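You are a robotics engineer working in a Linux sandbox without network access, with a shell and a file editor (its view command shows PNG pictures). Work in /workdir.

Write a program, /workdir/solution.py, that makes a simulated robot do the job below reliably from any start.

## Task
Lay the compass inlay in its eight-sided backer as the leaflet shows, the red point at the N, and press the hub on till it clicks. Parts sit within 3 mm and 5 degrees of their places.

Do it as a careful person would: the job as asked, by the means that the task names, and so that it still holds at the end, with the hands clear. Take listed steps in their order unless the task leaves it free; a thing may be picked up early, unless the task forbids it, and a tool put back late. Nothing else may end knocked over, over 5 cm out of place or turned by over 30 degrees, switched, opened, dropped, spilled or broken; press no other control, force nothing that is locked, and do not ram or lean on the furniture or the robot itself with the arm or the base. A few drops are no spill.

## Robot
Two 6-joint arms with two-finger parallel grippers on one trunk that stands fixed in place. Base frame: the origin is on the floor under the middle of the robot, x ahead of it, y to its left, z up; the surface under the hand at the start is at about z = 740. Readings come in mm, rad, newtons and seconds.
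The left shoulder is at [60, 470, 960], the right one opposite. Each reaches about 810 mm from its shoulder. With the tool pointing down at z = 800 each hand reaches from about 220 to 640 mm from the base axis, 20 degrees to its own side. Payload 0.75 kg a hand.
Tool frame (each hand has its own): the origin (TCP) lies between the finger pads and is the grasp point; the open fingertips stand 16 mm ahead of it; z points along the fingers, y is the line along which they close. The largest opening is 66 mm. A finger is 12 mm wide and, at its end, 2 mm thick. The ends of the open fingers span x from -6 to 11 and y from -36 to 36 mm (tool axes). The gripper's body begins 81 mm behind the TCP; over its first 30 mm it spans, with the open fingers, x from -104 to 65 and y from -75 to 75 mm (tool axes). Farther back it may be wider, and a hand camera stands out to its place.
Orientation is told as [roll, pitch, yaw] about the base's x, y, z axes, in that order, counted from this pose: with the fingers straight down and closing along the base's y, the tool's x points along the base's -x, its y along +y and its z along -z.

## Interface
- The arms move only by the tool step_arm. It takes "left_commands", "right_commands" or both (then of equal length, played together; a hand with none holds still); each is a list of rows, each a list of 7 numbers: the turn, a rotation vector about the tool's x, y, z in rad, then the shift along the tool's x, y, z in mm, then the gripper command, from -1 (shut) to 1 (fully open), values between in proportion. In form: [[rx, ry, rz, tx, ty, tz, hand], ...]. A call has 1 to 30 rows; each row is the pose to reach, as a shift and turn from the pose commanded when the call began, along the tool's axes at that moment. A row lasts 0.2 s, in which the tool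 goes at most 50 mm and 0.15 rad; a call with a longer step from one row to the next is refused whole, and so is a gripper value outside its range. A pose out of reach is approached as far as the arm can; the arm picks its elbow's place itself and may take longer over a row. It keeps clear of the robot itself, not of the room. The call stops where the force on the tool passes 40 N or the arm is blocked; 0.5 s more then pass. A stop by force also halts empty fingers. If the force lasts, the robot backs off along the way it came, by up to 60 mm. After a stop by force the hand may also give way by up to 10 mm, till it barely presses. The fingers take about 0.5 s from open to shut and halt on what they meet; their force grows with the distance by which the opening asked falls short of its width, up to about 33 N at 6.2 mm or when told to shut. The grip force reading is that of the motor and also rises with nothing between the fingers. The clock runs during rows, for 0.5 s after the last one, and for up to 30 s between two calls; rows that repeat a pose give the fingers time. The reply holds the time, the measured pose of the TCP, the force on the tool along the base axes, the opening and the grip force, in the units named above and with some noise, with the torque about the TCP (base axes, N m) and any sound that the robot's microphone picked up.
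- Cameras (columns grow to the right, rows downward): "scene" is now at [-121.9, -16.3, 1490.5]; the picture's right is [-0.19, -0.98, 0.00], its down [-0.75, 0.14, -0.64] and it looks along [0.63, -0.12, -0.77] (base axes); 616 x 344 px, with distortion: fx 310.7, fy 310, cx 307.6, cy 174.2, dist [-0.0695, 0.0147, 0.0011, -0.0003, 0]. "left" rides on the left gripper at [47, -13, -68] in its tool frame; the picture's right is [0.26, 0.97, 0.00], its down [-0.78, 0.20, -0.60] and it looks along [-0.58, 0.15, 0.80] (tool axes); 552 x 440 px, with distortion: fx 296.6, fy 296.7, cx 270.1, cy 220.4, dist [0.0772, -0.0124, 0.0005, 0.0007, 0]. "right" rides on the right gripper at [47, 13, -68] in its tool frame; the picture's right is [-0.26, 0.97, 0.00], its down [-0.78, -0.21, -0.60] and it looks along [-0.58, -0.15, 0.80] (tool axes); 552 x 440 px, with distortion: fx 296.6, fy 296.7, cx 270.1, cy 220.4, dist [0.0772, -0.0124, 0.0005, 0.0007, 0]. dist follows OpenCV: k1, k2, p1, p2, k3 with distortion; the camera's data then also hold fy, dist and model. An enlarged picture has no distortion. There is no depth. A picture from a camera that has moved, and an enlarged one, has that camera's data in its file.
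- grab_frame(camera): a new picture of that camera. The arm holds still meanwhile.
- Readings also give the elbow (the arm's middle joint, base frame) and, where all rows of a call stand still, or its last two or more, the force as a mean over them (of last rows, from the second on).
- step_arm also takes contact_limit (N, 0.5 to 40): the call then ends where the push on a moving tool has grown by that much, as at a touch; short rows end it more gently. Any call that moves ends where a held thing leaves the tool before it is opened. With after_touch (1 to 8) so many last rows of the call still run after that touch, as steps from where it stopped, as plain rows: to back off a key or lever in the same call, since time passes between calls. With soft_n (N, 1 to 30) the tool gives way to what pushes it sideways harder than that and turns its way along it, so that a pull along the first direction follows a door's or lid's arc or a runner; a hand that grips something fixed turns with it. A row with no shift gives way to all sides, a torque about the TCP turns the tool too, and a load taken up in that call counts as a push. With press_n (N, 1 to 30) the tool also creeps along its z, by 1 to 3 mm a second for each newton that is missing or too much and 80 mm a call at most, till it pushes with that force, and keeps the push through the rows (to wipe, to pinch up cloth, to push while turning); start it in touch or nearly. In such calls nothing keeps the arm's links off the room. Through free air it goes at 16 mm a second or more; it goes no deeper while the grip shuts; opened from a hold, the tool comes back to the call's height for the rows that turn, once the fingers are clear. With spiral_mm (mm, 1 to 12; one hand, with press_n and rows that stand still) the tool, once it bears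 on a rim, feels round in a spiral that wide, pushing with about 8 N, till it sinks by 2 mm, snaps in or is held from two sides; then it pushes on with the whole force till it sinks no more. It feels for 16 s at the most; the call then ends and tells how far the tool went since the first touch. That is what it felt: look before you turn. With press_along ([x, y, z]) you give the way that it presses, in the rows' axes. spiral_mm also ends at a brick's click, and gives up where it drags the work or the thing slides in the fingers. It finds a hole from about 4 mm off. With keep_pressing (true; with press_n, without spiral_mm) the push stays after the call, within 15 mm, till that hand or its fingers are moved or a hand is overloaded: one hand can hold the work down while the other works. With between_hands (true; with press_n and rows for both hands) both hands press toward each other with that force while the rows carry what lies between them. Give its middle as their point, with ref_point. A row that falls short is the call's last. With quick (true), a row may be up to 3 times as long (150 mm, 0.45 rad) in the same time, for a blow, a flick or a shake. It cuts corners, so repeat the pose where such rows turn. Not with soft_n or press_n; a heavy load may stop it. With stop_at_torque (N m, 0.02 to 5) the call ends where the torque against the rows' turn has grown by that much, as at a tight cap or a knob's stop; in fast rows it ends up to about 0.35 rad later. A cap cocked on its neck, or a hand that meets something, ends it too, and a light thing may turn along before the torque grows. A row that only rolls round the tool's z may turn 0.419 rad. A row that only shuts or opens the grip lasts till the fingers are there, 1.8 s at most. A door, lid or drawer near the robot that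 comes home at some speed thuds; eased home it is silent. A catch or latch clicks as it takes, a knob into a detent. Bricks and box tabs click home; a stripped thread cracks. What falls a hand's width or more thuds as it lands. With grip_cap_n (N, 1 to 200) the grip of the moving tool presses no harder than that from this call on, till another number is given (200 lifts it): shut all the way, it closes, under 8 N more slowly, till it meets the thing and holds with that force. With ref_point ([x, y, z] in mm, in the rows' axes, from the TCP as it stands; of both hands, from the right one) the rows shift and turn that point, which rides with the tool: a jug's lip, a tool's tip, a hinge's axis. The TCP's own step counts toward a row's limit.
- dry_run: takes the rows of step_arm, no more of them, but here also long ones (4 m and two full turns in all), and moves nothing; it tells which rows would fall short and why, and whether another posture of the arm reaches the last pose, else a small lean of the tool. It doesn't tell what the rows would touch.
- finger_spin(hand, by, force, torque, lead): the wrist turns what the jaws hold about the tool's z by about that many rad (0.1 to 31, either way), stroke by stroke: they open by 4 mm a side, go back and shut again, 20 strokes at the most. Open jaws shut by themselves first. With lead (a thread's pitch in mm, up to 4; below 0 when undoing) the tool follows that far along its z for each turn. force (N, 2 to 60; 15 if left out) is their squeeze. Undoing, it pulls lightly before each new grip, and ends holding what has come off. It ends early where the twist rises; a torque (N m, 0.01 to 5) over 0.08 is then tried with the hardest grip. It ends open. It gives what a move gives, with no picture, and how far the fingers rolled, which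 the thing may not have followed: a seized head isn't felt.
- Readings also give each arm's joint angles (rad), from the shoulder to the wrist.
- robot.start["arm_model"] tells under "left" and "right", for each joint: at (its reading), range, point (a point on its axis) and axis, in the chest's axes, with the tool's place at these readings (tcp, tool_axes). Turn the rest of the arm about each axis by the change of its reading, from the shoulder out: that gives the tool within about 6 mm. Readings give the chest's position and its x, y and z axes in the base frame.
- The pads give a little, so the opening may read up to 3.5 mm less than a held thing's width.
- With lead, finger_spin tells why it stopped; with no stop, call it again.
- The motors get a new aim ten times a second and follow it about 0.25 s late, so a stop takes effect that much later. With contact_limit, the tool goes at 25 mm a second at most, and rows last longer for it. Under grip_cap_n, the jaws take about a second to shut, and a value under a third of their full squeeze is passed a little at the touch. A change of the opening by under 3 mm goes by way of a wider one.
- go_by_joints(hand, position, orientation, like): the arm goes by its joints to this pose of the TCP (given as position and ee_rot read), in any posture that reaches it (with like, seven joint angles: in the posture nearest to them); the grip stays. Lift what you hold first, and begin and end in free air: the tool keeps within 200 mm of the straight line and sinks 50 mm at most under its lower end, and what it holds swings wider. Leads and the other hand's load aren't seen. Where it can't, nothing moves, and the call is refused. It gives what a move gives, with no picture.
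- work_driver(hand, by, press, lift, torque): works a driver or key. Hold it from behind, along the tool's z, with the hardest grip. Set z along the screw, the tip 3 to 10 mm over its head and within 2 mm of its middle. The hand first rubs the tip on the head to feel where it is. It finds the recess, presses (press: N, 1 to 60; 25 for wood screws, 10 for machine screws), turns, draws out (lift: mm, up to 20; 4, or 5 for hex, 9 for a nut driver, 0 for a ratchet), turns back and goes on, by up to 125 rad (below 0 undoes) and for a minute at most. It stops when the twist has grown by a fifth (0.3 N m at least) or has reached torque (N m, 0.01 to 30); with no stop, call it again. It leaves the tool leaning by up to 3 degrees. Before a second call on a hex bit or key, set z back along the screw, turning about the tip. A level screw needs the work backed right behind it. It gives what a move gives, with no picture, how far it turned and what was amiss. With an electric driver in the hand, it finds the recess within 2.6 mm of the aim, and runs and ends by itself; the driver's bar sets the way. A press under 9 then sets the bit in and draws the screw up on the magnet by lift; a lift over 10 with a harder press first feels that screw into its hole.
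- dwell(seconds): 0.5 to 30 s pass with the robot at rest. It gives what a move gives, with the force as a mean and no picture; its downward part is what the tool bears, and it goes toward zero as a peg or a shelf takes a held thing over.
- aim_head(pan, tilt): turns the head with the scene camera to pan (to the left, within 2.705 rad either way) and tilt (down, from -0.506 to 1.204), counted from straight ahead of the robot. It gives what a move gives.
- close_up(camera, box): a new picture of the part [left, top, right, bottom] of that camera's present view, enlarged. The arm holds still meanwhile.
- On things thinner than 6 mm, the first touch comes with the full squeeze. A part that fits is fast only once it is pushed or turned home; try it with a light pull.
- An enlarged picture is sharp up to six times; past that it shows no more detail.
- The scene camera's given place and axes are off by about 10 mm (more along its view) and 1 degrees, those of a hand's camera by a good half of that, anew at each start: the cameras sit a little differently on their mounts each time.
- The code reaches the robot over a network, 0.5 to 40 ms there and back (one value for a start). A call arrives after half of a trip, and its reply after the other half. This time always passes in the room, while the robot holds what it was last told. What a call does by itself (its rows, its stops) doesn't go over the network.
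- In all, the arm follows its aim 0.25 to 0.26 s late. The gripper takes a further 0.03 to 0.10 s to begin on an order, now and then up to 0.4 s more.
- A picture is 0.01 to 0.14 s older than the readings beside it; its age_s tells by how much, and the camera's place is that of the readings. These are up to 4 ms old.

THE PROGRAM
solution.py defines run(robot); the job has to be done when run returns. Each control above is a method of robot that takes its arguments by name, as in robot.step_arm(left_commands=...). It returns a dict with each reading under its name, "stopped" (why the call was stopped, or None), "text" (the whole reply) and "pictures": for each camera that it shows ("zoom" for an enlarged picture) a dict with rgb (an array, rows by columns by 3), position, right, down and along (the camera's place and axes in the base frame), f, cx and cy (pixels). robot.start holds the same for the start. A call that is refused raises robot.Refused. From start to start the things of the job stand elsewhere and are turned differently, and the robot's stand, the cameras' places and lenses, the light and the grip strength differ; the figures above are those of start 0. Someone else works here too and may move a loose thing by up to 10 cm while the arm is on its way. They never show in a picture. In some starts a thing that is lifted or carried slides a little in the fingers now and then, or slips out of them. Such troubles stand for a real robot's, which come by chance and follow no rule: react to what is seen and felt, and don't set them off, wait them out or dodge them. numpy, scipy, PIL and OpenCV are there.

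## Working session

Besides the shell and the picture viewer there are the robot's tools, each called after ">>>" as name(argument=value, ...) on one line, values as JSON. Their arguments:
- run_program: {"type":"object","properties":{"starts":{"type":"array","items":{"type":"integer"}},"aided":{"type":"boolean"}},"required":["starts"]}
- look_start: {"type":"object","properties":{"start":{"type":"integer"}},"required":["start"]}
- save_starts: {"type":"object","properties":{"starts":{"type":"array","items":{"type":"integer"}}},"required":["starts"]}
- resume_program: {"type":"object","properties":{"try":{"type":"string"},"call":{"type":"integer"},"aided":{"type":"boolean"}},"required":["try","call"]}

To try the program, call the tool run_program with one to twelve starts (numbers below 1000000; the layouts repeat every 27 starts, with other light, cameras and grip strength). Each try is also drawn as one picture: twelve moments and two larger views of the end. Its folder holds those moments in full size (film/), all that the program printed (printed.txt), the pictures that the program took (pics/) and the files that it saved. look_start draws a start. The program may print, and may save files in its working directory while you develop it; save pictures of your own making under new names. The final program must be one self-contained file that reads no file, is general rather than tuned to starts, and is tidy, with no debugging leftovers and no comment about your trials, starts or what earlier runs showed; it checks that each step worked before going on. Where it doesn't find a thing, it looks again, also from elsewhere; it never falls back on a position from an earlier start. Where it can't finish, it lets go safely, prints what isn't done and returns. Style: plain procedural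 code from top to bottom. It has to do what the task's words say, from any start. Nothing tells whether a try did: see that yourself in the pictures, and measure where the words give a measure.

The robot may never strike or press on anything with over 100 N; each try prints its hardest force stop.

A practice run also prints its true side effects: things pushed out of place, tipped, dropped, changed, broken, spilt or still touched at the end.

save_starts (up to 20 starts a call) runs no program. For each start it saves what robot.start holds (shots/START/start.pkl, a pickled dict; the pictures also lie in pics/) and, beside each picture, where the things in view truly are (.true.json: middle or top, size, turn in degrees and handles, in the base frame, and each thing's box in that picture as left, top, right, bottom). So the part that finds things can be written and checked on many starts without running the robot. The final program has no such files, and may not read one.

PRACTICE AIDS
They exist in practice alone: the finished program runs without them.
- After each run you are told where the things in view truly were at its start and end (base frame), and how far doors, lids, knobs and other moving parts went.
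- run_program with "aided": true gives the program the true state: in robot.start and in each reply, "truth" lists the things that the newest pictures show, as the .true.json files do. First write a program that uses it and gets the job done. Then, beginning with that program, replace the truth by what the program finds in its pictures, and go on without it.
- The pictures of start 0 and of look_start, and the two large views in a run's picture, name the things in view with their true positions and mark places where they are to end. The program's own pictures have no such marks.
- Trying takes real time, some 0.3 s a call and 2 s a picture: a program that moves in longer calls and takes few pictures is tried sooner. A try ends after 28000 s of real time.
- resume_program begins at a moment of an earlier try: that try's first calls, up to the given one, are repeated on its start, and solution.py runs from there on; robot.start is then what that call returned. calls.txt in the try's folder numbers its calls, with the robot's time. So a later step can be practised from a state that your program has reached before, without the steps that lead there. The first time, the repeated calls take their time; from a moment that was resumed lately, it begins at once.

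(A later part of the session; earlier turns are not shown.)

View /workdir/pics/a.png

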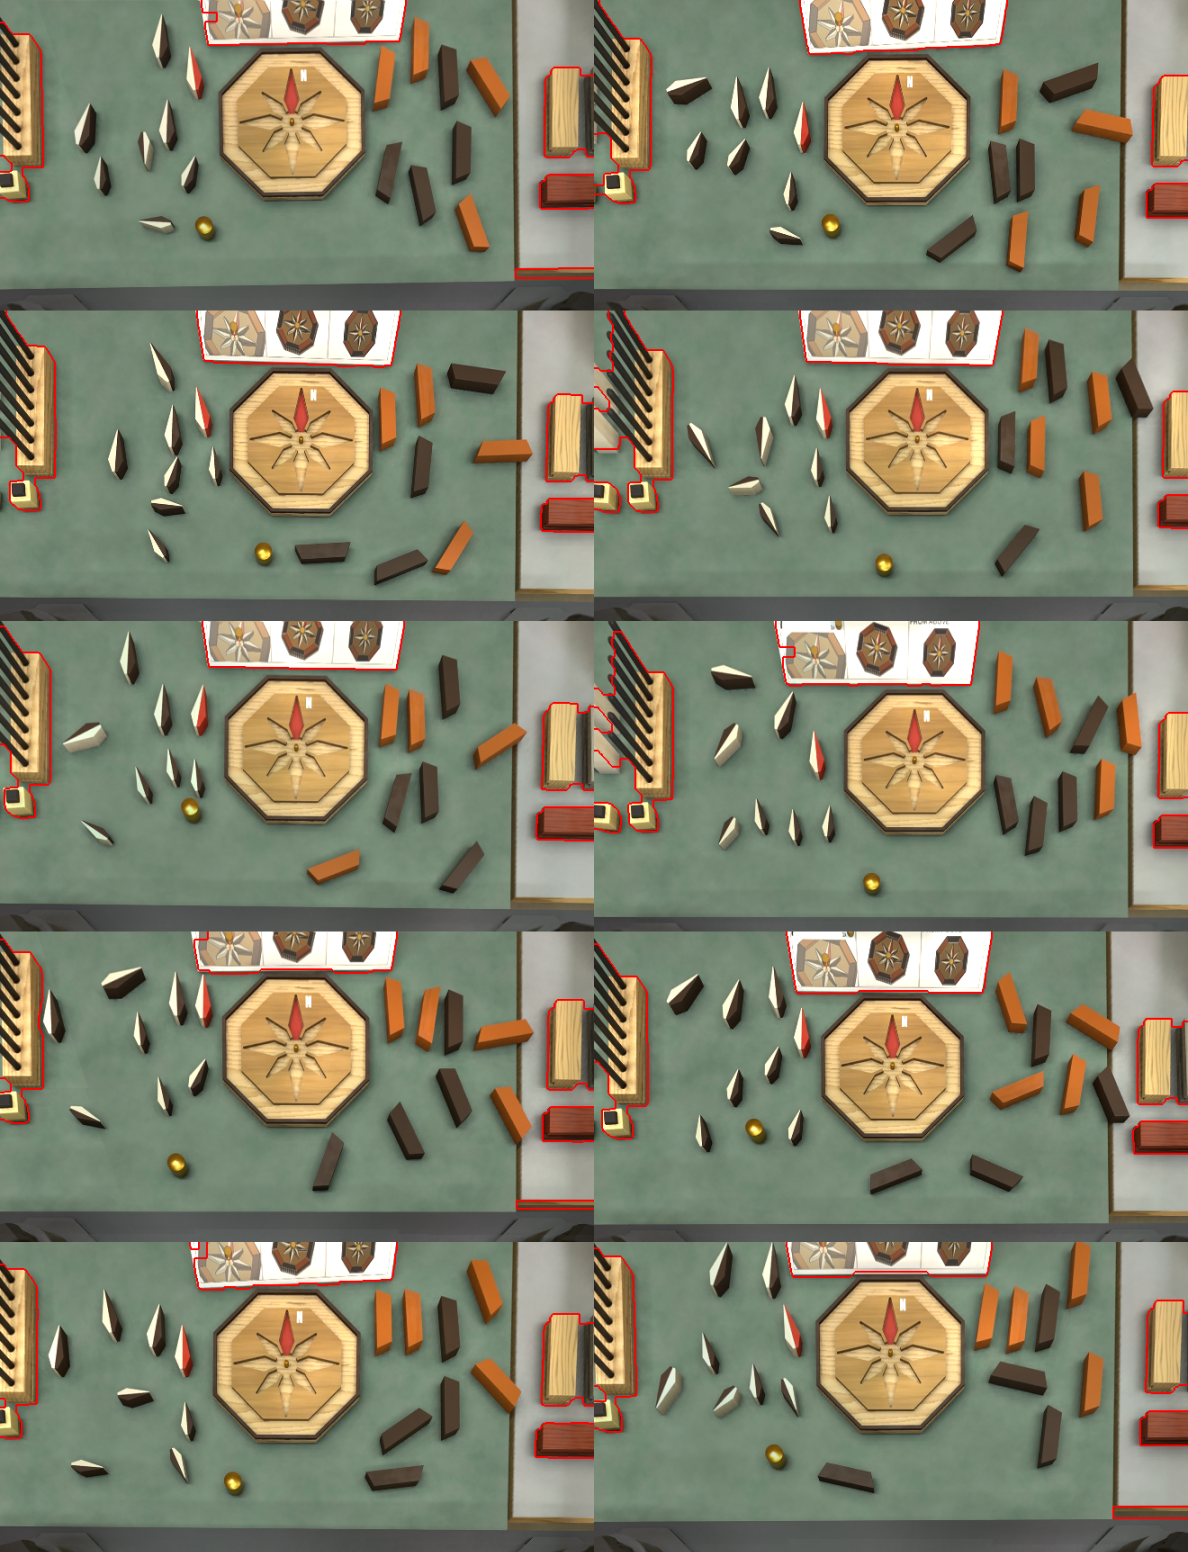

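```bash
cd /workdir && wc -l src/*.py && cat src/a_geometry.py src/b_vision.py
```

```text
  239 src/a_geometry.py
  200 src/b_vision.py
  199 src/c_arm.py
  220 src/d_survey.py
  128 src/e_hand.py
  137 src/f_world.py
  213 src/g_handling.py
  259 src/h_job.py
 1595 total
"""Lay the compass inlay in its backer and press the hub on.

Lengths are in mm and angles in rad. A pose is a 4 x 4 matrix. The map frame is the base
frame as the head camera sees it; each arm learns where it truly is in that frame from the
pictures of its hand camera.
"""
import functools
import itertools

import cv2
import numpy as np
from numpy.linalg import inv, norm
from scipy.spatial.transform import Rotation

# ---------------------------------------------------------------- the kit
TABLE = 740.0
FLOOR, PLATE = 12.0, 17.0           # the pockets' floor and the plate's top, over the table
HEIGHT = 21.6                       # of the points and the border pieces
CHANNEL, RIM = (117.5, 150.5), 158.0
HUB_RADIUS, HUB_SIDE, HUB_TOP = 18.7, 28.0, 33.0
# Half outlines as (along, across): of pockets from the backer's middle, of pieces from their own.
POCKETS = ([(23.0, 6.9), (47.0, 16.95), (113.5, 1.9)], [(22.85, 6.05), (41.95, 13.45), (90.5, 1.9)])
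LONG = [(-45.75, 5.85), (-20.3, 16.5), (45.75, 1.5)]
SHORT = [(-34.1, 5.0), (-13.9, 13.0), (34.1, 1.6)]
BORDER = [(-15.9, 48.35), (15.9, 61.4)]
# Each piece's x points away from the backer's middle: half outline, colours left and right.
PIECES = {"north": (LONG, "white", "red"), "long": (LONG, "white", "dark"), "short": (SHORT, "white", "dark"),
          "brown": (BORDER, "dark", "dark"), "orange": (BORDER, "orange", "orange")}
# The leaflet's order: kind, eighths of a turn from the N, distance from the middle.
PLACES = ([("north", 0, 67.25)] + [("long", k, 67.25) for k in (2, 4, 6)] + [("short", k, 56.0) for k in (1, 3, 5, 7)]
          + [("brown", k, 134.0) for k in (0, 2, 4, 6)] + [("orange", k, 134.0) for k in (1, 3, 5, 7)] + [("hub", 0, 0.0)])
BORDERS = ("brown", "orange")
GREEN = np.float32([115, 135, 115])  # the table
# Each colour as it looks on a face that is turned up, and on one that is turned to the side.
COLOURS = {"floor": ((220, 180, 125), (110, 85, 50)), "red floor": ((195, 70, 60), (195, 70, 60)),
           "plate": ((190, 145, 80), (75, 50, 20)), "pin": ((130, 85, 15), (130, 85, 15)),
           "white": ((238, 218, 185), (140, 125, 98)), "dark": ((80, 60, 52), (35, 24, 18)),
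           "red": ((200, 62, 42), (105, 28, 18)), "orange": ((185, 100, 45), (100, 50, 20)),
           "brass": ((205, 150, 45), (80, 65, 20)), "finger": ((28, 28, 24), (28, 28, 24))}

# ---------------------------------------------------------------- the robot
SIDES = {"left": 1, "right": -1}
SHOULDER = np.array([60.0, 470.0, 960.0])
UPPER_ARM, FOREARM, HAND = np.array([59.55, 0.0, 300.0]), 300.0, 199.7
JOINT_RANGE = np.array([(-3.0, 3.0), (-1.75, 1.18), (0.5, 3.0), (-2.9, 2.9), (0.3, 2.14), (-2.95, 2.95)])
FINGERTIP = np.array([4.6, 0.0, 16.4])   # midway between the fingers' ends, in the tool frame
DOWN = np.diag([-1.0, 1.0, -1.0, 1.0])   # the tool pointing straight down
# How far each link may sit off its drawing; the first one also takes up the map's offset.
LINK_ERRORS = np.array([(0.015, 0.015, 0.025, 15, 15, 5)] + [(0.015, 0.015, 0.015, 3, 3, 3)] * 3
                       + [(0.035, 0.035, 0.035, 7, 7, 4)] + [(0.015, 0.015, 0.015, 3, 3, 3)] + [(0.02, 0.02, 0.04, 2, 2, 2)])
PARKED = np.array([270.0, 600.0, 1050.0])
STAND = 228.0                            # the robot's stand reaches this far ahead
CLEAR = 52.0                             # a hand and its load travel this high over the table
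FITS = 0.65                              # a thing is found where a picture shows this share of its edges
RANDOM = np.random.default_rng(0)


# ---------------------------------------------------------------- poses
def pose(turn=(0, 0, 0), shift=(0, 0, 0)):
    """The pose with this rotation vector and this origin."""
    result = np.eye(4)
    result[:3, :3], result[:3, 3] = cv2.Rodrigues(np.array(turn, float))[0], shift
    return result


def shifted(x, y, z):
    return np.array([[1, 0, 0, x], [0, 1, 0, y], [0, 0, 1, z], [0, 0, 0, 1]], float)


def level(x, y, z, yaw):
    return pose((0, 0, yaw), (x, y, z))


def twist(matrix):
    """A pose as six numbers: rotation vector and origin."""
    return np.r_[Rotation.from_matrix(matrix[:3, :3]).as_rotvec(), matrix[:3, 3]]


def untwist(numbers):
    return pose(numbers[:3], numbers[3:])


def carry(matrix, points):
    return np.asarray(points, float) @ matrix[:3, :3].T + matrix[:3, 3]


def yaw_of(matrix):
    return np.arctan2(matrix[1, 0] - matrix[0, 1], matrix[0, 0] + matrix[1, 1])


def tilt_of(matrix):
    return np.arccos(np.clip(matrix[2, 2], -1, 1))


def wrap(angle):
    return (angle + np.pi) % (2 * np.pi) - np.pi


def unit(vector):
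    return vector / (norm(vector, axis=-1, keepdims=True) + 1e-9)


# ---------------------------------------------------------------- shapes
def raised(outline, z):
    return np.c_[outline, np.full(len(outline), z)]


def mirrored(half):
    """The whole outline, anticlockwise."""
    return np.array([(x, -y) for x, y in half] + half[::-1])


def polygon(apothem, corners=8):
    angles = (np.arange(corners) + 0.5) * 2 * np.pi / corners
    return np.c_[np.cos(angles), np.sin(angles)] * apothem / np.cos(np.pi / corners)


def band(low, high, colour):
    """The faces between two rings of corners."""
    return [([np.array([low[i - 1], low[i], high[i], high[i - 1]])], colour) for i in range(len(low))]


def walls(outline, bottom, top, colour):
    return band(raised(outline, bottom), raised(outline, top), colour)


def backer_faces():
    """In the order in which they cover each other."""
    star = np.vstack([carry(level(0, 0, 0, k * np.pi / 4), raised(mirrored(POCKETS[k % 2]), 0))[:, :2] for k in range(8)])
    plate, inner, outer, pin = polygon(CHANNEL[0]), polygon(CHANNEL[1])[::-1], polygon(RIM), polygon(5, 16)
    return (walls(outer, 0, FLOOR, "floor")
            + [([raised(outer, FLOOR)], "floor"), ([raised(star[:6], FLOOR)], "red floor")]
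            + walls(star[::-1], FLOOR, PLATE, "plate") + walls(plate, FLOOR, PLATE, "plate")
            + walls(inner, FLOOR, PLATE, "dark") + walls(outer, FLOOR, PLATE, "dark")
            + [([raised(plate, PLATE), raised(star[::-1], PLATE)], "plate"),
               ([raised(outer, PLATE), raised(inner, PLATE)], "dark")]
            + walls(pin, FLOOR, 20, "pin") + [([raised(pin, 20)], "pin")])


def piece_faces(kind, bottom):
    if kind == "hub":
        ring = polygon(HUB_RADIUS, 20)
        return (walls(ring, bottom, HUB_SIDE, "brass") + [([raised(ring[::-1], bottom)], "brass")]
                + band(raised(ring, HUB_SIDE), raised(ring / 20, HUB_TOP), "brass") + [([raised(ring / 20, HUB_TOP)], "brass")])
    half, left, right = PIECES[kind]
    outlines = [(mirrored(half), left)]
    if left != right:
        side = np.array([(half[0][0], 0), (half[-1][0], 0)] + half[::-1])
        outlines = [(side, left), (side[::-1] * (1, -1), right)]
    faces = []
    for outline, colour in outlines:
        faces += [face for face in walls(outline, bottom, HEIGHT, colour) if face[0][0][:, 1].any()]
        faces += [([raised(outline, HEIGHT)], colour), ([raised(outline[::-1], bottom)], colour)]
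    return faces


def finger_rings(width, *lengths):
    """For each finger, its four corners at each of these distances behind its end."""
    end = np.array([(-0.5, -0.1, 16.4), (9.8, -0.1, 16.4), (9.5, 1.6, 16.4), (-0.5, 1.6, 16.4)])
    slope = np.array([(-11.4, 3.1, -31.4), (9.4, 3.1, -31.4), (5.9, 14.4, -31.4), (-11.4, 14.4, -31.4)]) / 31.4
    rings = np.array([end + slope * length for length in lengths]) + (0, width / 2, 0)
    return rings, rings[:, ::-1] * (1, -1, 1)


@functools.lru_cache(maxsize=64)
def shape(kind, detail=0):
    """Faces and edges of a thing. detail: how deep a piece is sunk, or how far the fingers are open."""
    if kind == "fingers":
        faces = [face for rings in finger_rings(detail, 60, 0) for face in band(*rings, "finger")]
    else:
        faces = backer_faces() if kind == "backer" else piece_faces(kind, detail)
    loops = [(index, loop) for index, (face, _) in enumerate(faces) for loop in face]
    return {"faces": faces, "colours": np.array([COLOURS[colour] for _, colour in faces], np.float32),
            "normals": unit(np.array([np.cross(face[0], np.roll(face[0], -1, 0)).sum(0) for face, _ in faces])),
            "anchors": np.array([face[0][0] for face, _ in faces]),
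            "starts": np.vstack([loop for _, loop in loops]), "ends": np.vstack([np.roll(loop, -1, 0) for _, loop in loops]),
            "owners": np.concatenate([[index] * len(loop) for index, loop in loops])}


@functools.lru_cache(maxsize=None)
def edge_points(kind):
    """Points close together along all edges of a piece."""
    form = shape(kind)
    return np.vstack([np.linspace(start, end, 2 + int(norm(end - start) / 3)) for start, end in zip(form["starts"], form["ends"])])


@functools.lru_cache(maxsize=None)
def stances(kind):
    """The poses in which a piece can lie on a floor, upright first: along x, and otherwise so that it tips towards +y."""
    if kind in BORDERS:
        axes = [((1, 0, 0), (0, 0, 1)), ((0, 0, -1), (1, 0, 0)), ((0, 0, -1), (-1, 0, 0))]
    else:
        flank = (0, 1) if kind == "hub" else (0.23, 0.97)
        axes = [((0, 1, 0), (0, 0, 1)), ((0, 0, -1), (-flank[0], flank[1], 0)), ((0, 0, -1), (-flank[0], -flank[1], 0)), ((0, -1, 0), (0, 0, -1))]
    middle, result = ({"north": -8, "long": -8, "short": -3}.get(kind, 0), 0, HEIGHT / 2), []
    for across, up in unit(np.array(axes, float)):
        turn = pose(Rotation.from_matrix([np.cross(across, up), across, up]).as_rotvec())
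        result.append(shifted(*-carry(turn, middle)[:2], -carry(turn, edge_points(kind))[:, 2].min()) @ turn)
    return result


def stance_of(piece):
    """The number of the stance that is nearest to how the piece lies."""
    return int(np.argmax([stance[2, :3] @ piece["pose"][2, :3] for stance in stances(piece["kind"])]))


def base_of(piece):
    """The frame, level if the piece lies flat, in which it has its stance."""
    return piece["pose"] @ inv(stances(piece["kind"])[stance_of(piece)])


def flattened(piece):
    """The piece's pose, laid flat on the table."""
    base = base_of(piece)
    return level(*base[:2, 3], TABLE, yaw_of(base)) @ inv(base) @ piece["pose"]


def lies_flat(thing):
    return thing["kind"] == "backer" or abs(flattened(thing) - thing["pose"]).max() < 0.01


def new_thing(kind, where, detail=0):
    """place: its index in PLACES once it is seated. doubt: by how much its pose may be off."""
    return {"kind": kind, "pose": where, "detail": detail, "place": None, "doubt": 1.0}


def shape_of(thing):
    return shape(thing["kind"], thing["detail"])


def corners_of(thing):
    return carry(thing["pose"], shape_of(thing)["starts"])


def move_things(things, motion):
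    for thing in things:
        thing["pose"] = motion @ thing["pose"]


# ---------------------------------------------------------------- seeing
def new_view(picture):
    """A picture without distortion, with its lens and its camera's pose."""
    image, blind = picture["rgb"].astype(np.float32), np.zeros(picture["rgb"].shape[:2], np.uint8)
    lens = np.array([[picture["f"], 0, picture["cx"]], [0, picture.get("fy", picture["f"]), picture["cy"]], [0, 0, 1]])
    if np.any(picture.get("dist", 0)):
        maps = cv2.initUndistortRectifyMap(lens, np.array(picture["dist"], float), None, lens, image.shape[1::-1], cv2.CV_32FC1)
        image = cv2.remap(image, *maps, cv2.INTER_CUBIC, borderMode=cv2.BORDER_REPLICATE)
        blind = cv2.dilate(cv2.remap(blind, *maps, cv2.INTER_NEAREST, borderValue=1), np.ones((5, 5)))
    axes = np.c_[picture["right"], picture["down"], picture["along"]]
    return {"image": cv2.GaussianBlur(image, (0, 0), 0.6), "lens": lens, "blind": blind > 0,
            "camera": pose(Rotation.from_matrix(axes).as_rotvec(), picture["position"])}


def pixels(lens, points):
    """Where points, given in the camera's frame, show in its picture."""
    return points[..., :2] / np.maximum(points[..., 2:], 1e-3) * lens.diagonal()[:2] + lens[:2, 2]


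def project(view, points):
    return pixels(view["lens"], carry(inv(view["camera"]), points))


def in_view(view, thing):
    seen = carry(inv(view["camera"]), corners_of(thing))
    at = pixels(view["lens"], seen[seen[:, 2] > 3])
    return len(at) > 0 and (at.max(0) > 0).all() and (at.min(0) < view["blind"].shape[::-1]).all()


def look_up(image, where, method=cv2.INTER_LINEAR):
    return cv2.remap(image, where.astype(np.float32), None, method, borderMode=cv2.BORDER_REPLICATE)


def fill(image, loops, value):
    cv2.fillPoly(image, [np.round(np.clip(loop, -1e5, 1e5) * 16).astype(np.int32) for loop in loops], value, shift=4)


def far_to_near(things, eye):
    """The order in which things cover each other."""
    middles = np.array([corners_of(thing).mean(0) for thing in things]).reshape(-1, 3)
    depths = norm(middles - eye, axis=1) - 2 * middles[:, 2]
    if things and things[0]["kind"] == "backer":
        outward = (middles - middles[0])[:, :2]
        depths[0] = 1e4
        depths[(norm(outward, axis=1) > RIM) & ((outward * (eye - middles)[:, :2]).sum(1) < 0)] += 1e5
    return np.argsort(-depths)


def colours_of(thing):
    form = shape_of(thing)
    upward = np.clip(np.round(2 * form["normals"] @ thing["pose"][2, :3]) / 2, 0, 1)[:, None]
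    return np.float32(upward * form["colours"][:, 0] + (1 - upward) * form["colours"][:, 1])


def paint(view, things):
    """What the view should show: a face's number for each pixel, the faces' colours, each thing's first number."""
    labels, back = np.zeros(view["blind"].shape, np.int32), inv(view["camera"])
    firsts = np.cumsum([1] + [len(shape_of(thing)["faces"]) for thing in things])
    for index in far_to_near(things, view["camera"][:3, 3]):
        form, seen = shape_of(things[index]), back @ things[index]["pose"]
        if in_view(view, things[index]):
            for face in np.flatnonzero(((inv(seen)[:3, 3] - form["anchors"]) * form["normals"]).sum(1) > 0):
                loops = [np.maximum(carry(seen, loop), (-1e5, -1e5, 3)) for loop in form["faces"][face][0]]
                fill(labels, [pixels(view["lens"], loop) for loop in loops], int(firsts[index] + face))
    return labels, np.vstack([GREEN] + [colours_of(thing) for thing in things]), firsts


def edge_samples(view, things, chosen, gap=4.0):
    """Points on the visible edges of the chosen things, with each edge's normal and step in colour."""
    labels, colours, firsts = paint(view, things)
    size, parts = np.array(labels.shape[::-1]), []
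    for index, thing in enumerate(things):
        if not any(thing is other for other in chosen):
            continue
        form, seen = shape_of(thing), inv(view["camera"]) @ thing["pose"]
        starts, ends = carry(seen, form["starts"]), carry(seen, form["ends"])
        ahead = np.minimum(starts[:, 2], ends[:, 2]) > 3
        spans = pixels(view["lens"], ends) - pixels(view["lens"], starts)
        counts = (np.minimum(norm(spans, axis=1), 900) / gap + np.arange(len(spans)) * 0.618 % 1).astype(int) * ahead
        edge = np.repeat(np.arange(len(spans)), counts)
        share = (np.arange(len(edge)) - (np.cumsum(counts) - counts)[edge] + 0.5) / counts[edge]
        local = form["starts"][edge] + share[:, None] * (form["ends"] - form["starts"])[edge]
        parts.append((np.full(len(edge), index), firsts[index] + form["owners"][edge], local,
                      carry(thing["pose"], local), unit(spans[edge, ::-1] * (-1, 1))))
    owner, face, local, point, normal = map(np.concatenate, zip(*parts))
    at = project(view, point)
    probes = np.clip(np.round(at + np.reshape([-3, -1.6, 0, 1.6, 3], (5, 1, 1)) * normal), 0, size - 1).astype(int)
    found = labels[probes[..., 1], probes[..., 0]]
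    deep, inside, _, outside, beyond = colours[found]
    keep = (((at > 6) & (at < size - 7)).all(1) & (found[1] == face) & (deep == inside).all(1) & (outside == beyond).all(1)
            & (norm(outside - inside, axis=1) > 25) & ~view["blind"][probes[2, :, 1], probes[2, :, 0]])
    if things[0]["kind"] == "fingers":      # only their ends have the modelled shape
        keep &= local[:, 2] > -10
    samples = {"owner": owner, "local": local, "point": point, "at": at, "normal": normal, "step": outside - inside}
    return {name: values[keep] for name, values in samples.items()}, colours[labels]


def find_edges(view, samples, reach):
    """How far from each sample, along its normal, the picture has such a step in colour, and whether it has one."""
    steps = np.arange(-reach - 1, reach + 1.01, 0.5)
    profile = look_up(view["image"], samples["at"][:, None] + steps[:, None] * samples["normal"][:, None], cv2.INTER_CUBIC)
    slope, steps = np.einsum("nsc,nc->ns", profile[:, 2:] - profile[:, :-2], unit(samples["step"])), steps[1:-1]
    best, rows = np.argmax((slope * np.exp(-0.5 * (steps / reach) ** 2))[:, 1:-1], 1) + 1, np.arange(len(slope))
    for _ in range(2):
        climb = (slope[rows, best + 1] > slope[rows, best]) * 1 - (slope[rows, best - 1] > slope[rows, best])
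        best = np.clip(best + climb, 1, len(steps) - 2)
    before, peak, after = slope[rows, best - 1], slope[rows, best], slope[rows, best + 1]
    real = (peak >= before) & (peak >= after) & (peak > np.maximum(3, 0.06 * norm(samples["step"], axis=1)))
    return steps[best] + real * 0.25 * (before - after) / np.minimum(before - 2 * peak + after, -1e-6), real


def agreement(view, things, chosen, tolerance=2.0):
    """The share of the chosen things' edge samples that the picture bears out, and their number."""
    samples, _ = edge_samples(view, things, chosen, 3)
    if len(samples["at"]) == 0:
        return 0.0, 0
    offsets, real = find_edges(view, samples, tolerance + 1)
    return np.mean(real & (abs(offsets) < tolerance)), len(offsets)


def new_group(members, frame, spread):
    """Things that move as one, about a frame, by about so much in each of the six ways (or with this covariance)."""
    spread = np.asarray(spread, float)
    return {"members": members, "frame": frame.copy(), "moved": np.zeros(6),
            "covariance": np.diag(spread ** 2 + 1e-12) if spread.ndim == 1 else spread}


def motion_of(group, moved):
    return group["frame"] @ untwist(moved) @ inv(group["frame"])


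def search(view, things, group, tries=1500):
    """Move a group to where its edges suit the picture best, by a random search from coarse to fine."""
    samples, expected = edge_samples(view, things, group["members"])
    if len(samples["at"]) < 8:
        return
    picked = RANDOM.permutation(len(samples["at"]))[:200]
    at, normal = samples["at"][picked], samples["normal"][picked]
    points, seen = carry(inv(group["frame"]), samples["point"][picked]), inv(view["camera"]) @ group["frame"]
    root = np.linalg.cholesky(group["covariance"])
    guesses = RANDOM.normal(size=(2 * tries, 6)) * RANDOM.uniform(0.2, 1.5, (2 * tries, 1))
    for width, scatter in ((12, 0.25), (9, 0.18), (7, 0.12), (5, 0.08), (4, 0.05), (3, 0.03), (2.5, 0.0)):
        image, model = (cv2.GaussianBlur(source, (0, 0), width / 2.5) for source in (view["image"], expected))
        step = (look_up(model, at[None] + width * normal) - look_up(model, at[None] - width * normal))[0]
        moves = guesses @ root.T
        turns = seen[:3, :3] @ Rotation.from_rotvec(moves[:, :3]).as_matrix()
        where = pixels(view["lens"], points @ turns.transpose(0, 2, 1) + carry(seen, moves[:, 3:])[:, None])
        found = look_up(image, where + width * normal) - look_up(image, where - width * normal)
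        match = 2 * (found * step).sum(2) / ((found ** 2).sum(2) + (step ** 2).sum(1) + 400)
        hidden = look_up(view["blind"].astype(np.uint8), where, cv2.INTER_NEAREST) > 0
        score = np.where(hidden, 0.1, match).mean(1) - 0.002 * (guesses ** 2).sum(1)
        best = guesses[np.argsort(-score)[:40]]
        parents = best[(RANDOM.random(tries) ** 2 * len(best)).astype(int)]
        blend = (best[RANDOM.integers(len(best), size=tries)] - parents) * RANDOM.normal(0, 0.3, (tries, 1))
        guesses = np.vstack([best, parents + blend + RANDOM.normal(size=(tries, 6)) * RANDOM.uniform(0, scatter, (tries, 1))])
    group["moved"] = root @ best[0]
    move_things(group["members"], motion_of(group, group["moved"]))


def refine(view, things, groups, reaches=(6, 4, 3, 2)):
    """Move groups, each inside those before it, till their edges lie on the picture's. Gives the fit's covariance."""
    prior = np.zeros((6 * len(groups),) * 2)
    for k, group in enumerate(groups):
        prior[6 * k:6 * k + 6, 6 * k:6 * k + 6] = inv(group["covariance"])
    belongs = np.array([[any(thing is member for member in group["members"]) for thing in things] for group in groups])
    chosen, weights = [thing for thing, used in zip(things, belongs.any(0)) if used], prior

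    def motions(index):
        return itertools.accumulate([np.eye(4)] + [motion_of(group, group["moved"]) if belongs[k, index] else np.eye(4)
                                                   for k, group in enumerate(groups)], np.matmul)

    bases = [inv(list(motions(index))[-1]) @ thing["pose"] for index, thing in enumerate(things)]
    for reach in reaches:
        samples, _ = edge_samples(view, things, chosen)
        if len(samples["at"]) < 8:
            break
        offsets, real = find_edges(view, samples, reach)
        owner, normal = samples["owner"], samples["normal"]
        goal = (samples["at"] * normal).sum(1) + offsets
        for softness in (0.6, 0.35, 0.25, 0.25):
            poses = np.array([thing["pose"] for thing in things])[owner]
            points = np.einsum("nij,nj->ni", poses[:, :3, :3], samples["local"]) + poses[:, :3, 3]
            seen = carry(inv(view["camera"]), points)
            miss = (pixels(view["lens"], seen) * normal).sum(1) - goal
            across = normal * view["lens"].diagonal()[:2] / seen[:, 2:]
            slope = np.c_[across, -(across * seen[:, :2]).sum(1) / seen[:, 2]] @ view["camera"][:3, :3].T
            jacobian = np.hstack([np.c_[np.cross(points - group["frame"][:3, 3] - group["frame"][:3, :3] @ group["moved"][3:], slope)
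                                        @ group["frame"][:3, :3], slope @ group["frame"][:3, :3]] * belongs[k, owner][:, None]
                                  for k, group in enumerate(groups)])
            trust = real / (1 + (miss / (softness * reach + 0.3)) ** 2) ** 2
            weights = jacobian.T @ (jacobian * trust[:, None]) + prior
            moved = np.concatenate([group["moved"] for group in groups])
            moved -= np.linalg.solve(weights, jacobian.T @ (trust * miss) + prior @ moved)
            for group, numbers in zip(groups, moved.reshape(-1, 6)):
                group["moved"] = numbers
            for index in np.flatnonzero(belongs.any(0)):
                things[index]["pose"] = list(motions(index))[-1] @ bases[index]
    return inv(weights)
```

```bash
cd /workdir && cat src/c_arm.py src/d_survey.py
```

```text
# ---------------------------------------------------------------- the arms
def link_frames(side, joints, errors=np.zeros((7, 6))):
    """The frame of each link, last the tool's. errors: how each link truly sits on the one before."""
    roll, pitch = np.array([0, 0, -SIDES[side]]), np.array([0, 1, 0])
    links = ((0, 0, 0), UPPER_ARM, (0, 0, 0), (0, 0, FOREARM), (0, 0, 0), (0, 0, HAND))
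    frames = [shifted(*SHOULDER * (1, SIDES[side], 1)) @ untwist(errors[0])]
    for axis, angle, link, error in zip((roll, pitch, pitch, roll, pitch, roll), joints, links, errors[1:]):
        frames.append(frames[-1] @ pose(axis * angle) @ shifted(*link) @ untwist(error))
    return frames


def tool_at(side, joints):
    """The tool's pose as the robot reads it at these joint angles."""
    return link_frames(side, joints)[-1]


def joints_for(side, tool):
    """The joint angles for such a pose, with the elbow up; the arm is straight where the pose is too far."""
    sign, upper = SIDES[side], norm(UPPER_ARM)
    wrist = tool[:3, 3] - HAND * tool[:3, 2] - SHOULDER * (1, sign, 1)
    bearing, out, distance = np.arctan2(wrist[1], wrist[0]), np.hypot(*wrist[:2]), norm(wrist)
    rise = np.arctan2(out, wrist[2]) - np.arccos(min(1, (upper ** 2 + distance ** 2 - FOREARM ** 2) / (2 * upper * distance)))
    fall = np.arctan2(out - upper * np.sin(rise), wrist[2] - upper * np.cos(rise))
    lift = rise - np.arctan2(UPPER_ARM[0], UPPER_ARM[2])
    rest = (pose((0, 0, bearing)) @ pose((0, fall, 0)))[:3, :3].T @ tool[:3, :3]
    return np.array([-sign * bearing, lift, fall - lift, -sign * np.arctan2(rest[1, 2], rest[0, 2]),
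                     np.arccos(np.clip(rest[2, 2], -1, 1)), -sign * np.arctan2(rest[2, 1], -rest[2, 0])])


def margin_of(joints):
    """How far the joints are inside their ranges."""
    return min((joints - JOINT_RANGE[:, 0]).min(), (JOINT_RANGE[:, 1] - joints).min())


def read_tool(reply, side):
    return pose(Rotation.from_euler("xyz", reply[side + "_ee_rot"]).as_rotvec(), reply[side + "_position"]) @ DOWN


def take_readings(arm, reply):
    arm["joints"] = joints_for(arm["side"], read_tool(reply, arm["side"]))
    arm["width"], arm["heard"] = reply[arm["side"] + "_width"], arm["heard"] + reply["text"].lower()


def tool_of(arm, joints=None):
    """Where the tool truly is in the map, now or at these joint angles."""
    return arm["offset"] @ link_frames(arm["side"], arm["joints"] if joints is None else joints, arm["errors"])[-1]


def joints_to(arm, target):
    """The joint angles at which the tool truly has this pose."""
    joints = joints_for(arm["side"], target)
    for _ in range(4):
        joints = joints_for(arm["side"], tool_at(arm["side"], joints) @ inv(tool_of(arm, joints)) @ target)
    return joints


def reaches(arm, *targets, margin=0.0):
    return all(margin_of(joints_to(arm, target)) > margin for target in targets)


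def error_slopes(arm, joints):
    """The modelled tool's pose, and how each of the links' errors turns and shifts it."""
    frames, blocks = link_frames(arm["side"], joints, arm["errors"]), []
    for frame in frames:
        axes = frame[:3, :3]
        blocks.append(np.block([[axes, np.zeros((3, 3))], [np.cross(axes.T, frames[-1][:3, 3] - frame[:3, 3]).T, axes]]))
    return frames[-1], np.hstack(blocks)


def learn_errors(arm):
    """Fit the links' errors to all that the hand camera has told of the tool's pose."""
    prior = 1 / LINK_ERRORS.ravel() ** 2
    for _ in range(2):
        weights, pull = np.diag(prior), -prior * arm["errors"].ravel()
        for joints, expected, information, evidence in arm["sightings"]:
            tool, slopes = error_slopes(arm, joints)
            apart = np.r_[twist(tool @ inv(expected))[:3], (tool - expected)[:3, 3]]
            weights, pull = weights + slopes.T @ information @ slopes, pull + slopes.T @ (evidence - information @ apart)
        arm["covariance"] = inv(weights)
        arm["errors"] = arm["errors"] + (arm["covariance"] @ pull).reshape(7, 6)


def sag_and_friction(joints):
    """By how much each joint sinks from its command, and by how much it trails it."""
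    upper, fore, hand = np.sin(np.cumsum(joints[[1, 2, 4]]) + (np.arctan2(UPPER_ARM[0], UPPER_ARM[2]), 0, 0))
    lever = (norm(UPPER_ARM) * upper + FOREARM * fore) / 500
    return np.array([0, 25.4 * lever - 5.2, 9 * fore, 0, 10 * hand - 0.7, 0]) / 1000, np.array([2, 6.2 + 8.5 * lever, 7, 3, 3.3, 3.5]) / 1000


def send(arm, aims, **options):
    """Command these joint angles, one row each."""
    for first in range(0, len(aims), 30):
        part, back = aims[first:first + 30], inv(tool_at(arm["side"], arm["aim"]))
        rows = [[*twist(back @ tool_at(arm["side"], aim)), min(arm["opening"] / 33 - 1, 1)] for aim in part]
        reply = arm["robot"].step_arm(**{arm["side"] + "_commands": np.array(rows).tolist()}, **options)
        take_readings(arm, reply)
        arm["aim"] = part[-1]
        if reply["stopped"]:
            arm["aim"] = arm["joints"]
            raise RuntimeError(reply["stopped"])


def follow(arm, path):
    """Take the arm through these joint angles, leading each joint by its sag and its friction."""
    aims, behind, slack = [arm["aim"]], arm["joints"], 0.002
    for joints in path:
        behind = np.clip(behind, joints - slack, joints + slack)
        sag, friction = sag_and_friction(joints)
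        aim = joints - sag + friction * (joints - behind) / slack
        step = twist(inv(tool_at(arm["side"], aims[-1])) @ tool_at(arm["side"], aim))
        aims += list(np.linspace(aims[-1], aim, 2 + int(max(norm(step[:3]) / 0.135, norm(step[3:]) / 45)))[1:])
    send(arm, aims[1:])


def glide(arm, *targets, pace=8.0):
    """Move the tool in straight lines through these poses, by about so much a row."""
    path, start = [], tool_of(arm)
    for target in targets:
        step = twist(inv(start) @ target)
        rows = 1 + int(max(norm(step[:3]) * 250, norm(step[3:])) / pace)
        path += [joints_to(arm, start @ untwist(step * (row + 1) / rows)) for row in range(rows)]
        start = target
    if min(map(margin_of, path)) < -0.09:
        raise RuntimeError(f"a move is out of the {arm['side']} arm's reach")
    follow(arm, path)


def lowest_point(arm, tool):
    """The height of the lowest part of the hand and of what it holds."""
    points = hand_points(arm["width"])
    if arm["held"]:
        points = np.vstack([points, carry(arm["grip"], shape_of(arm["held"])["starts"])])
    return carry(tool, points)[:, 2].min()


def lifted(arm, tool, height):
    """This pose, raised till the hand and what it holds are at least so high over the table."""
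    return shifted(0, 0, max(0, TABLE + height - lowest_point(arm, tool))) @ tool


def swing(arm, start, goal):
    """The tool's poses on a way by the joints, with its height changing evenly."""
    ends = tool_of(arm, start), tool_of(arm, goal)
    rows = 3 + int(max(norm((goal - start) * (17, 14, 12, 8, 8, 8)), norm((ends[1] - ends[0])[:3, 3]) / 30) * 1.25)
    shares, heights = np.linspace(0, 1, rows + 1)[1:], [lowest_point(arm, end) for end in ends]
    shares = 0.6 * shares + 0.4 * shares ** 2 * (3 - 2 * shares)
    tools = [tool_of(arm, start + (goal - start) * share) for share in shares]
    return [shifted(0, 0, np.interp(share, (0, 1), heights) - lowest_point(arm, tool)) @ tool for share, tool in zip(shares, tools)]


def clear_route(arm, over):
    """A way to this pose that keeps off tall things: the direct one, else the best by a point further in or higher up."""
    start, goal, routes = arm["joints"], joints_to(arm, over), []
    enough = min(20, *(hand_room(arm["world"], end) - 2 for end in (tool_of(arm), over)))
    detours = [[]]
    for (x, y, z), spin in itertools.product(((380, 340, 0), (300, 420, 0), (480, 280, 0), (420, 360, 200)), (start[5], goal[5])):
        point = lifted(arm, level(x, y * SIDES[arm["side"]], TABLE, 0) @ DOWN, CLEAR + 10 + z)
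        detours.append([np.r_[joints_to(arm, point)[:5], spin]])
    for detour in detours:
        stops = [start, *detour, goal]
        route = [tool for leg in zip(stops, stops[1:]) for tool in swing(arm, *leg)]
        routes.append((sum(max(0, enough - hand_room(arm["world"], tool)) for tool in route), route))
        if routes[-1][0] == 0:
            break
    note("route", len(routes), enough, [r[0] for r in routes]) if len(routes) > 1 or enough < 10 else None
    return min(routes, key=lambda pair: pair[0])[1]


def travel(arm, target):
    """Rise clear of everything on the table, swing over and sink to the target."""
    if lowest_point(arm, tool_of(arm)) < TABLE + CLEAR - 6:
        glide(arm, lifted(arm, tool_of(arm), CLEAR), pace=10)
    arm["offset"] = np.eye(4)
    over = lifted(arm, target, CLEAR)
    sinking = np.linspace(over, target, 2 + int((over - target)[2, 3] / 10))[1:]
    follow(arm, [joints_to(arm, tool) for tool in [*clear_route(arm, over), *sinking]])


def set_fingers(arm, opening):
    arm["opening"] = opening
    send(arm, [arm["aim"]] * 3)


def go_to(arm, tool):
    """Command a pose as the robot reads it, whatever was commanded before."""
    arm["aim"], angles = joints_for(arm["side"], tool), Rotation.from_matrix((tool @ DOWN)[:3, :3]).as_euler("xyz")
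    take_readings(arm, arm["robot"].go_by_joints(hand=arm["side"], position=tool[:3, 3].tolist(), orientation=angles.tolist(),
                                                 like=np.insert(arm["aim"], 2, 0).tolist()))


def park(arm):
    """Take the hand out of the head camera's view."""
    if lowest_point(arm, tool_of(arm)) < TABLE + 200:
        glide(arm, lifted(arm, tool_of(arm), CLEAR), pace=10)
        travel(arm, level(330, 330 * SIDES[arm["side"]], TABLE + 260, 0) @ DOWN)
    go_to(arm, shifted(*PARKED * (1, SIDES[arm["side"]], 1)) @ DOWN)
    arm["parked"] = True


# ---------------------------------------------------------------- the survey of the table
AREA = ((170.0, 860.0), (-660.0, 660.0))     # x and y that the head camera looks over


def overhead(position, scale):
    """An empty view from this place straight down onto the area, with scale mm to a pixel."""
    (near, far), (right, left) = AREA
    focal, size = (position[2] - TABLE) / scale, (int((far - near) / scale), int((left - right) / scale))
    lens = np.array([[focal, 0, (left - position[1]) / scale], [0, focal, (far - position[0]) / scale], [0, 0, 1]])
    return {"image": np.zeros(size + (3,), np.float32), "lens": lens, "blind": np.ones(size, bool),
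            "camera": level(*position, np.pi / 2) @ DOWN}


def mosaic(views, scale):
    """Views from one place, put together as one that looks straight down."""
    whole = overhead(views[0]["camera"][:3, 3], scale)
    for view in views:
        mapping = whole["lens"] @ whole["camera"][:3, :3].T @ view["camera"][:3, :3] @ inv(view["lens"])
        inner = np.pad(np.uint8(~view["blind"][2:-2, 2:-2]), 2)
        covered = cv2.warpPerspective(inner, mapping, whole["blind"].shape[::-1], flags=cv2.INTER_NEAREST) > 0
        whole["image"][covered] = cv2.warpPerspective(view["image"], mapping, covered.shape[::-1], flags=cv2.INTER_CUBIC)[covered]
        whole["blind"] &= ~covered
    return whole


def cropped(view, middle, radius):
    """The part of a view about a point."""
    low = np.clip(np.round(project(view, middle) - radius), 0, np.array(view["blind"].shape[::-1]) - 2 * radius).astype(int)
    part = np.s_[low[1]:low[1] + 2 * radius, low[0]:low[0] + 2 * radius]
    return dict(view, image=view["image"][part], blind=view["blind"][part], lens=view["lens"] - np.outer([*low, 0], [0, 0, 1]))


def ground(view, at, z):
    """The point at this height that shows at a pixel."""
    ray = view["camera"][:3, :3] @ inv(view["lens"]) @ (*at, 1)
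    return view["camera"][:3, 3] + ray * (z - view["camera"][2, 3]) / ray[2]


def greenish(image):
    """Where a picture with evened colours shows the table, in light or in shade."""
    red, green, blue = cv2.split(cv2.GaussianBlur(image, (0, 0), 1))
    return (green - np.maximum(red, blue) > 0.06 * green) & (green > 50) & (green < 200)


def even_colours(view):
    """Take the light and the camera's cast out of an overhead view, by the table's colour."""
    image, size = view["image"], (len(view["blind"]) // 5,) * 2
    some = image[~view["blind"]][::7]
    greenness = some[:, 1] / (some[:, 0] + 1)
    image *= GREEN / np.median(some[greenness >= np.median(greenness)], axis=0)
    for _ in range(2):
        table = cv2.erode(np.float32(greenish(image)), np.ones((5, 5)))[..., None]
        colour, share = (cv2.blur(cv2.blur(source, size), size) for source in (image * table, table))
        image *= GREEN * (share[..., None] + 0.01) / (colour + 0.01 * GREEN)
    return view


def contrast(image):
    """Colours as they stand out from the table's, with shade counting for little."""
    root = np.sqrt(np.maximum(image, 0)) - np.sqrt(GREEN)
    return np.float32(root - 0.6 * root.mean(-1, keepdims=True))


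def oddness(view, things):
    """For each pixel, by how much it differs from what these things would show."""
    labels, colours, _ = paint(view, things)
    return ((contrast(view["image"]) - cv2.GaussianBlur(contrast(colours)[labels], (0, 0), 0.8)) ** 2).sum(2) * ~view["blind"]


def best_match(view, odd, parts, middle, roam, turns):
    """Shift and turn things about a point, to where they explain most of what is odd in the view: (gain, motion)."""
    radius = 92 if parts[0]["kind"] == "backer" else 42
    window, patch = cropped(view, middle, radius + roam), cropped(view, middle, radius)
    seen = contrast(window["image"]) * ~window["blind"][..., None]
    seen = np.dstack([2 * seen, cropped(dict(view, image=odd), middle, radius + roam)["image"] - (seen ** 2).sum(2)])
    best = (-np.inf, np.eye(4))
    for angle in np.linspace(0, 2 * np.pi, turns, endpoint=False):
        motion = level(*middle, angle) @ shifted(*-middle)
        labels, colours, _ = paint(patch, [dict(part, pose=motion @ part["pose"]) for part in parts])
        model = cv2.GaussianBlur(np.dstack([contrast(colours)[labels], np.float32(labels > 0)]), (0, 0), 0.8)
        gains = cv2.matchTemplate(seen, model, cv2.TM_CCORR) - (model[..., :3] ** 2).sum()
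        if gains.max() > best[0]:
            corner = np.array(np.unravel_index(gains.argmax(), gains.shape)[::-1])
            best = (gains.max(), shifted(*(ground(window, project(patch, middle) + corner, middle[2]) - middle)) @ motion)
    return best


def settle(view, things, members, spread):
    """Fit things that move as one to a view."""
    group = new_group(members, shifted(*corners_of(members[0]).mean(0)), spread)
    search(view, things, group, 400)
    refine(view, things, [group], (4, 3, 2))


def hand_to_camera(view, group):
    """Put a group back, and move the camera so that it sees the same."""
    back = inv(motion_of(group, group["moved"]))
    view["camera"] = back @ view["camera"]
    move_things(group["members"], back)


def true_up(view, things, reaches):
    """Correct an overhead view's tilt and height by the known sizes of things that lie flat."""
    whole = new_group(things, shifted(500, 0, TABLE), (0.02, 0.02, 0, 0, 0, 15))
    refine(view, things, [whole] + [new_group([thing], shifted(*thing["pose"][:3, 3]), (0, 0, 0.05, 30, 30, 0)) for thing in things], reaches)
    hand_to_camera(view, whole)


def find_backer(view, rough, assembly):
    """Move the backer, with what sits in it, to where it is in the view."""
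    warm = np.uint8(~greenish(rough["image"]) & (rough["image"][..., 0] > 1.25 * rough["image"][..., 2]))
    depth = cv2.distanceTransform(np.pad(cv2.morphologyEx(warm, cv2.MORPH_CLOSE, np.ones((7, 7))), 1), cv2.DIST_L2, 5)[1:-1, 1:-1]
    middle = ground(rough, np.unravel_index(depth.argmax(), depth.shape)[::-1], TABLE + PLATE)
    move_things(assembly, shifted(*(middle - assembly[0]["pose"][:3, 3])[:2], 0))
    move_things(assembly, best_match(rough, oddness(rough, []), assembly, middle, 25, 72)[1])
    settle(view, assembly, assembly, (0, 0, 0.04, 5, 5, 0))


def cells(points):
    """The rows and columns of points in the maps of the table, which have a cell for each mm."""
    index = np.clip(np.round(np.asarray(points)[:, :2] - [AREA[0][0], AREA[1][0]]), 0, np.ptp(AREA, axis=1) - 1).astype(int)
    return index[:, 0], index[:, 1]


def empty_map():
    return np.zeros(np.ptp(AREA, axis=1).astype(int), np.float32)


def cover(grid, points, value):
    """Fill what lies between these points in a map."""
    return cv2.fillConvexPoly(grid, cv2.convexHull(np.int32(np.c_[cells(points)][:, ::-1])), float(value))


def height_map(things, margin=0.5):
    """How high these things stand over the table, each grown by a margin."""
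    heights = empty_map()
    for corners in sorted((corners_of(thing) for thing in things), key=lambda points: points[:, 2].max()):
        cover(heights, np.vstack([corners + step for step in raised(polygon(margin), 0)]), corners[:, 2].max() - TABLE)
    return heights


def come_to_rest(view, heights, piece):
    """Slide a piece along the view's line of sight, to where it lies on what is under it."""
    points = carry(piece["pose"], edge_points(piece["kind"]))
    ray = view["camera"][:3, 3] - points.mean(0)
    for rise in TABLE - points[:, 2].min() + np.arange(0, 45):
        moved = points + rise * ray / ray[2]
        if np.mean(moved[:, 2] - TABLE < heights[cells(moved)] - 4) < 0.01:
            break
    piece["pose"] = shifted(*(rise * ray / ray[2])) @ piece["pose"]
    if tilt_of(base_of(piece)) < 0.09 and moved[:, 2].min() < TABLE + 0.5:
        piece["pose"] = flattened(piece)


def identify(view, rough, things, at, kinds, tumbled):
    """The piece of one of these kinds that shows about a pixel of the rough view, or None. Unless tumbled, it lies upright."""
    heights = cv2.erode(height_map(things), np.ones((5, 5)))
    support = heights[cells([ground(rough, at, TABLE + PLATE + HEIGHT)])][0] * tumbled
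    middle, odd, guesses = ground(rough, at, TABLE + support + HEIGHT / 2), oddness(rough, things), []
    for kind in kinds:
        for stance in stances(kind)[:None if tumbled else 1]:
            start = new_thing(kind, shifted(*middle[:2], TABLE + support) @ stance)
            gain, motion = best_match(rough, odd, [start], middle, 24, 1 if kind == "hub" and stance[2, 2] > 0.9 else 36)
            guesses.append((gain, new_thing(kind, motion @ start["pose"])))
    guesses = sorted(guesses, key=lambda guess: -guess[0])[:6]
    pieces = [piece for gain, piece in guesses if gain > max(300, 0.6 * guesses[0][0])]
    pieces += [new_thing(piece["kind"], piece["pose"] @ level(0, 0, 0, np.pi)) for piece in pieces if piece["kind"] in BORDERS and stance_of(piece) == 0]
    near, fits = cropped(view, middle, 130), []
    for piece in pieces:
        settle(near, things + [piece], [piece], (0, 0, 0.06, 3, 3, 0))
        for tipped in range(1 + tumbled):
            if tipped:
                piece = dict(piece)
                settle(near, things + [piece], [piece], (0.2, 0.2, 0.1, 4, 4, 0))
            if tumbled:
                come_to_rest(view, heights, piece)
            share, count = agreement(near, things + [piece], [piece])
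            if share > (0.7 if tumbled else 0.8) and count > 25:
                fits.append((oddness(near, things + [piece]).sum() + 1500 * (1 - share) + 200 * tipped, piece))
    best = min(fits, key=lambda fit: fit[0], default=(np.inf, None))
    return best[1] if best[0] < oddness(near, things).sum() else None


def shown(view, things, margin):
    """Where in a view the things show, and so many pixels around them."""
    return cv2.dilate(np.uint8(paint(view, things)[0] > 0), np.ones((2 * margin + 1,) * 2)) > 0


def missing_from(things):
    kinds = [kind for kind, _, _ in PLACES]
    for thing in things[1:]:
        kinds.remove(thing["kind"])
    return kinds


def find_pieces(view, rough, things, tumbled):
    """Add to things those of the missing pieces that account for what else stands out in the view."""
    table = cv2.morphologyEx(np.uint8(greenish(rough["image"])), cv2.MORPH_OPEN, np.ones((3, 3)))
    surface = cv2.morphologyEx(table, cv2.MORPH_OPEN, np.ones((15, 15))) | shown(rough, things[:1], 0)
    untried = cv2.fillConvexPoly(np.zeros_like(table), cv2.convexHull(cv2.findNonZero(surface)), 1) & ~rough["blind"]
    alone = cv2.blur(np.float32(table | shown(rough, things, 3)), (41, 41))
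    for _ in range(12 if tumbled else 60):
        odd = cv2.blur(oddness(rough, things), (3, 3)) > 2 if tumbled else False
        depth = cv2.distanceTransform(np.uint8(untried & np.where(shown(rough, things, 2), odd, 1 - table)), cv2.DIST_L2, 3)
        promise = np.minimum(depth, 8) * (depth > 3.2) * alone ** 2
        wanted = missing_from(things)
        if promise.max() < 0.5 or not wanted:
            break
        at = np.unravel_index(promise.argmax(), depth.shape)[::-1]
        piece = identify(view, rough, things, at, sorted(set(wanted) | (set() if tumbled else twins(wanted))), tumbled)
        cv2.circle(untried, tuple(map(int, at)), 12, 0, -1)
        if piece is not None and piece["kind"] in wanted:
            things.append(piece)


def twins(kinds):
    """The kinds that differ from these by their colour alone."""
    return {other for kind in kinds if kind in PIECES for other in PIECES if PIECES[other][0] == PIECES[kind][0]}
```

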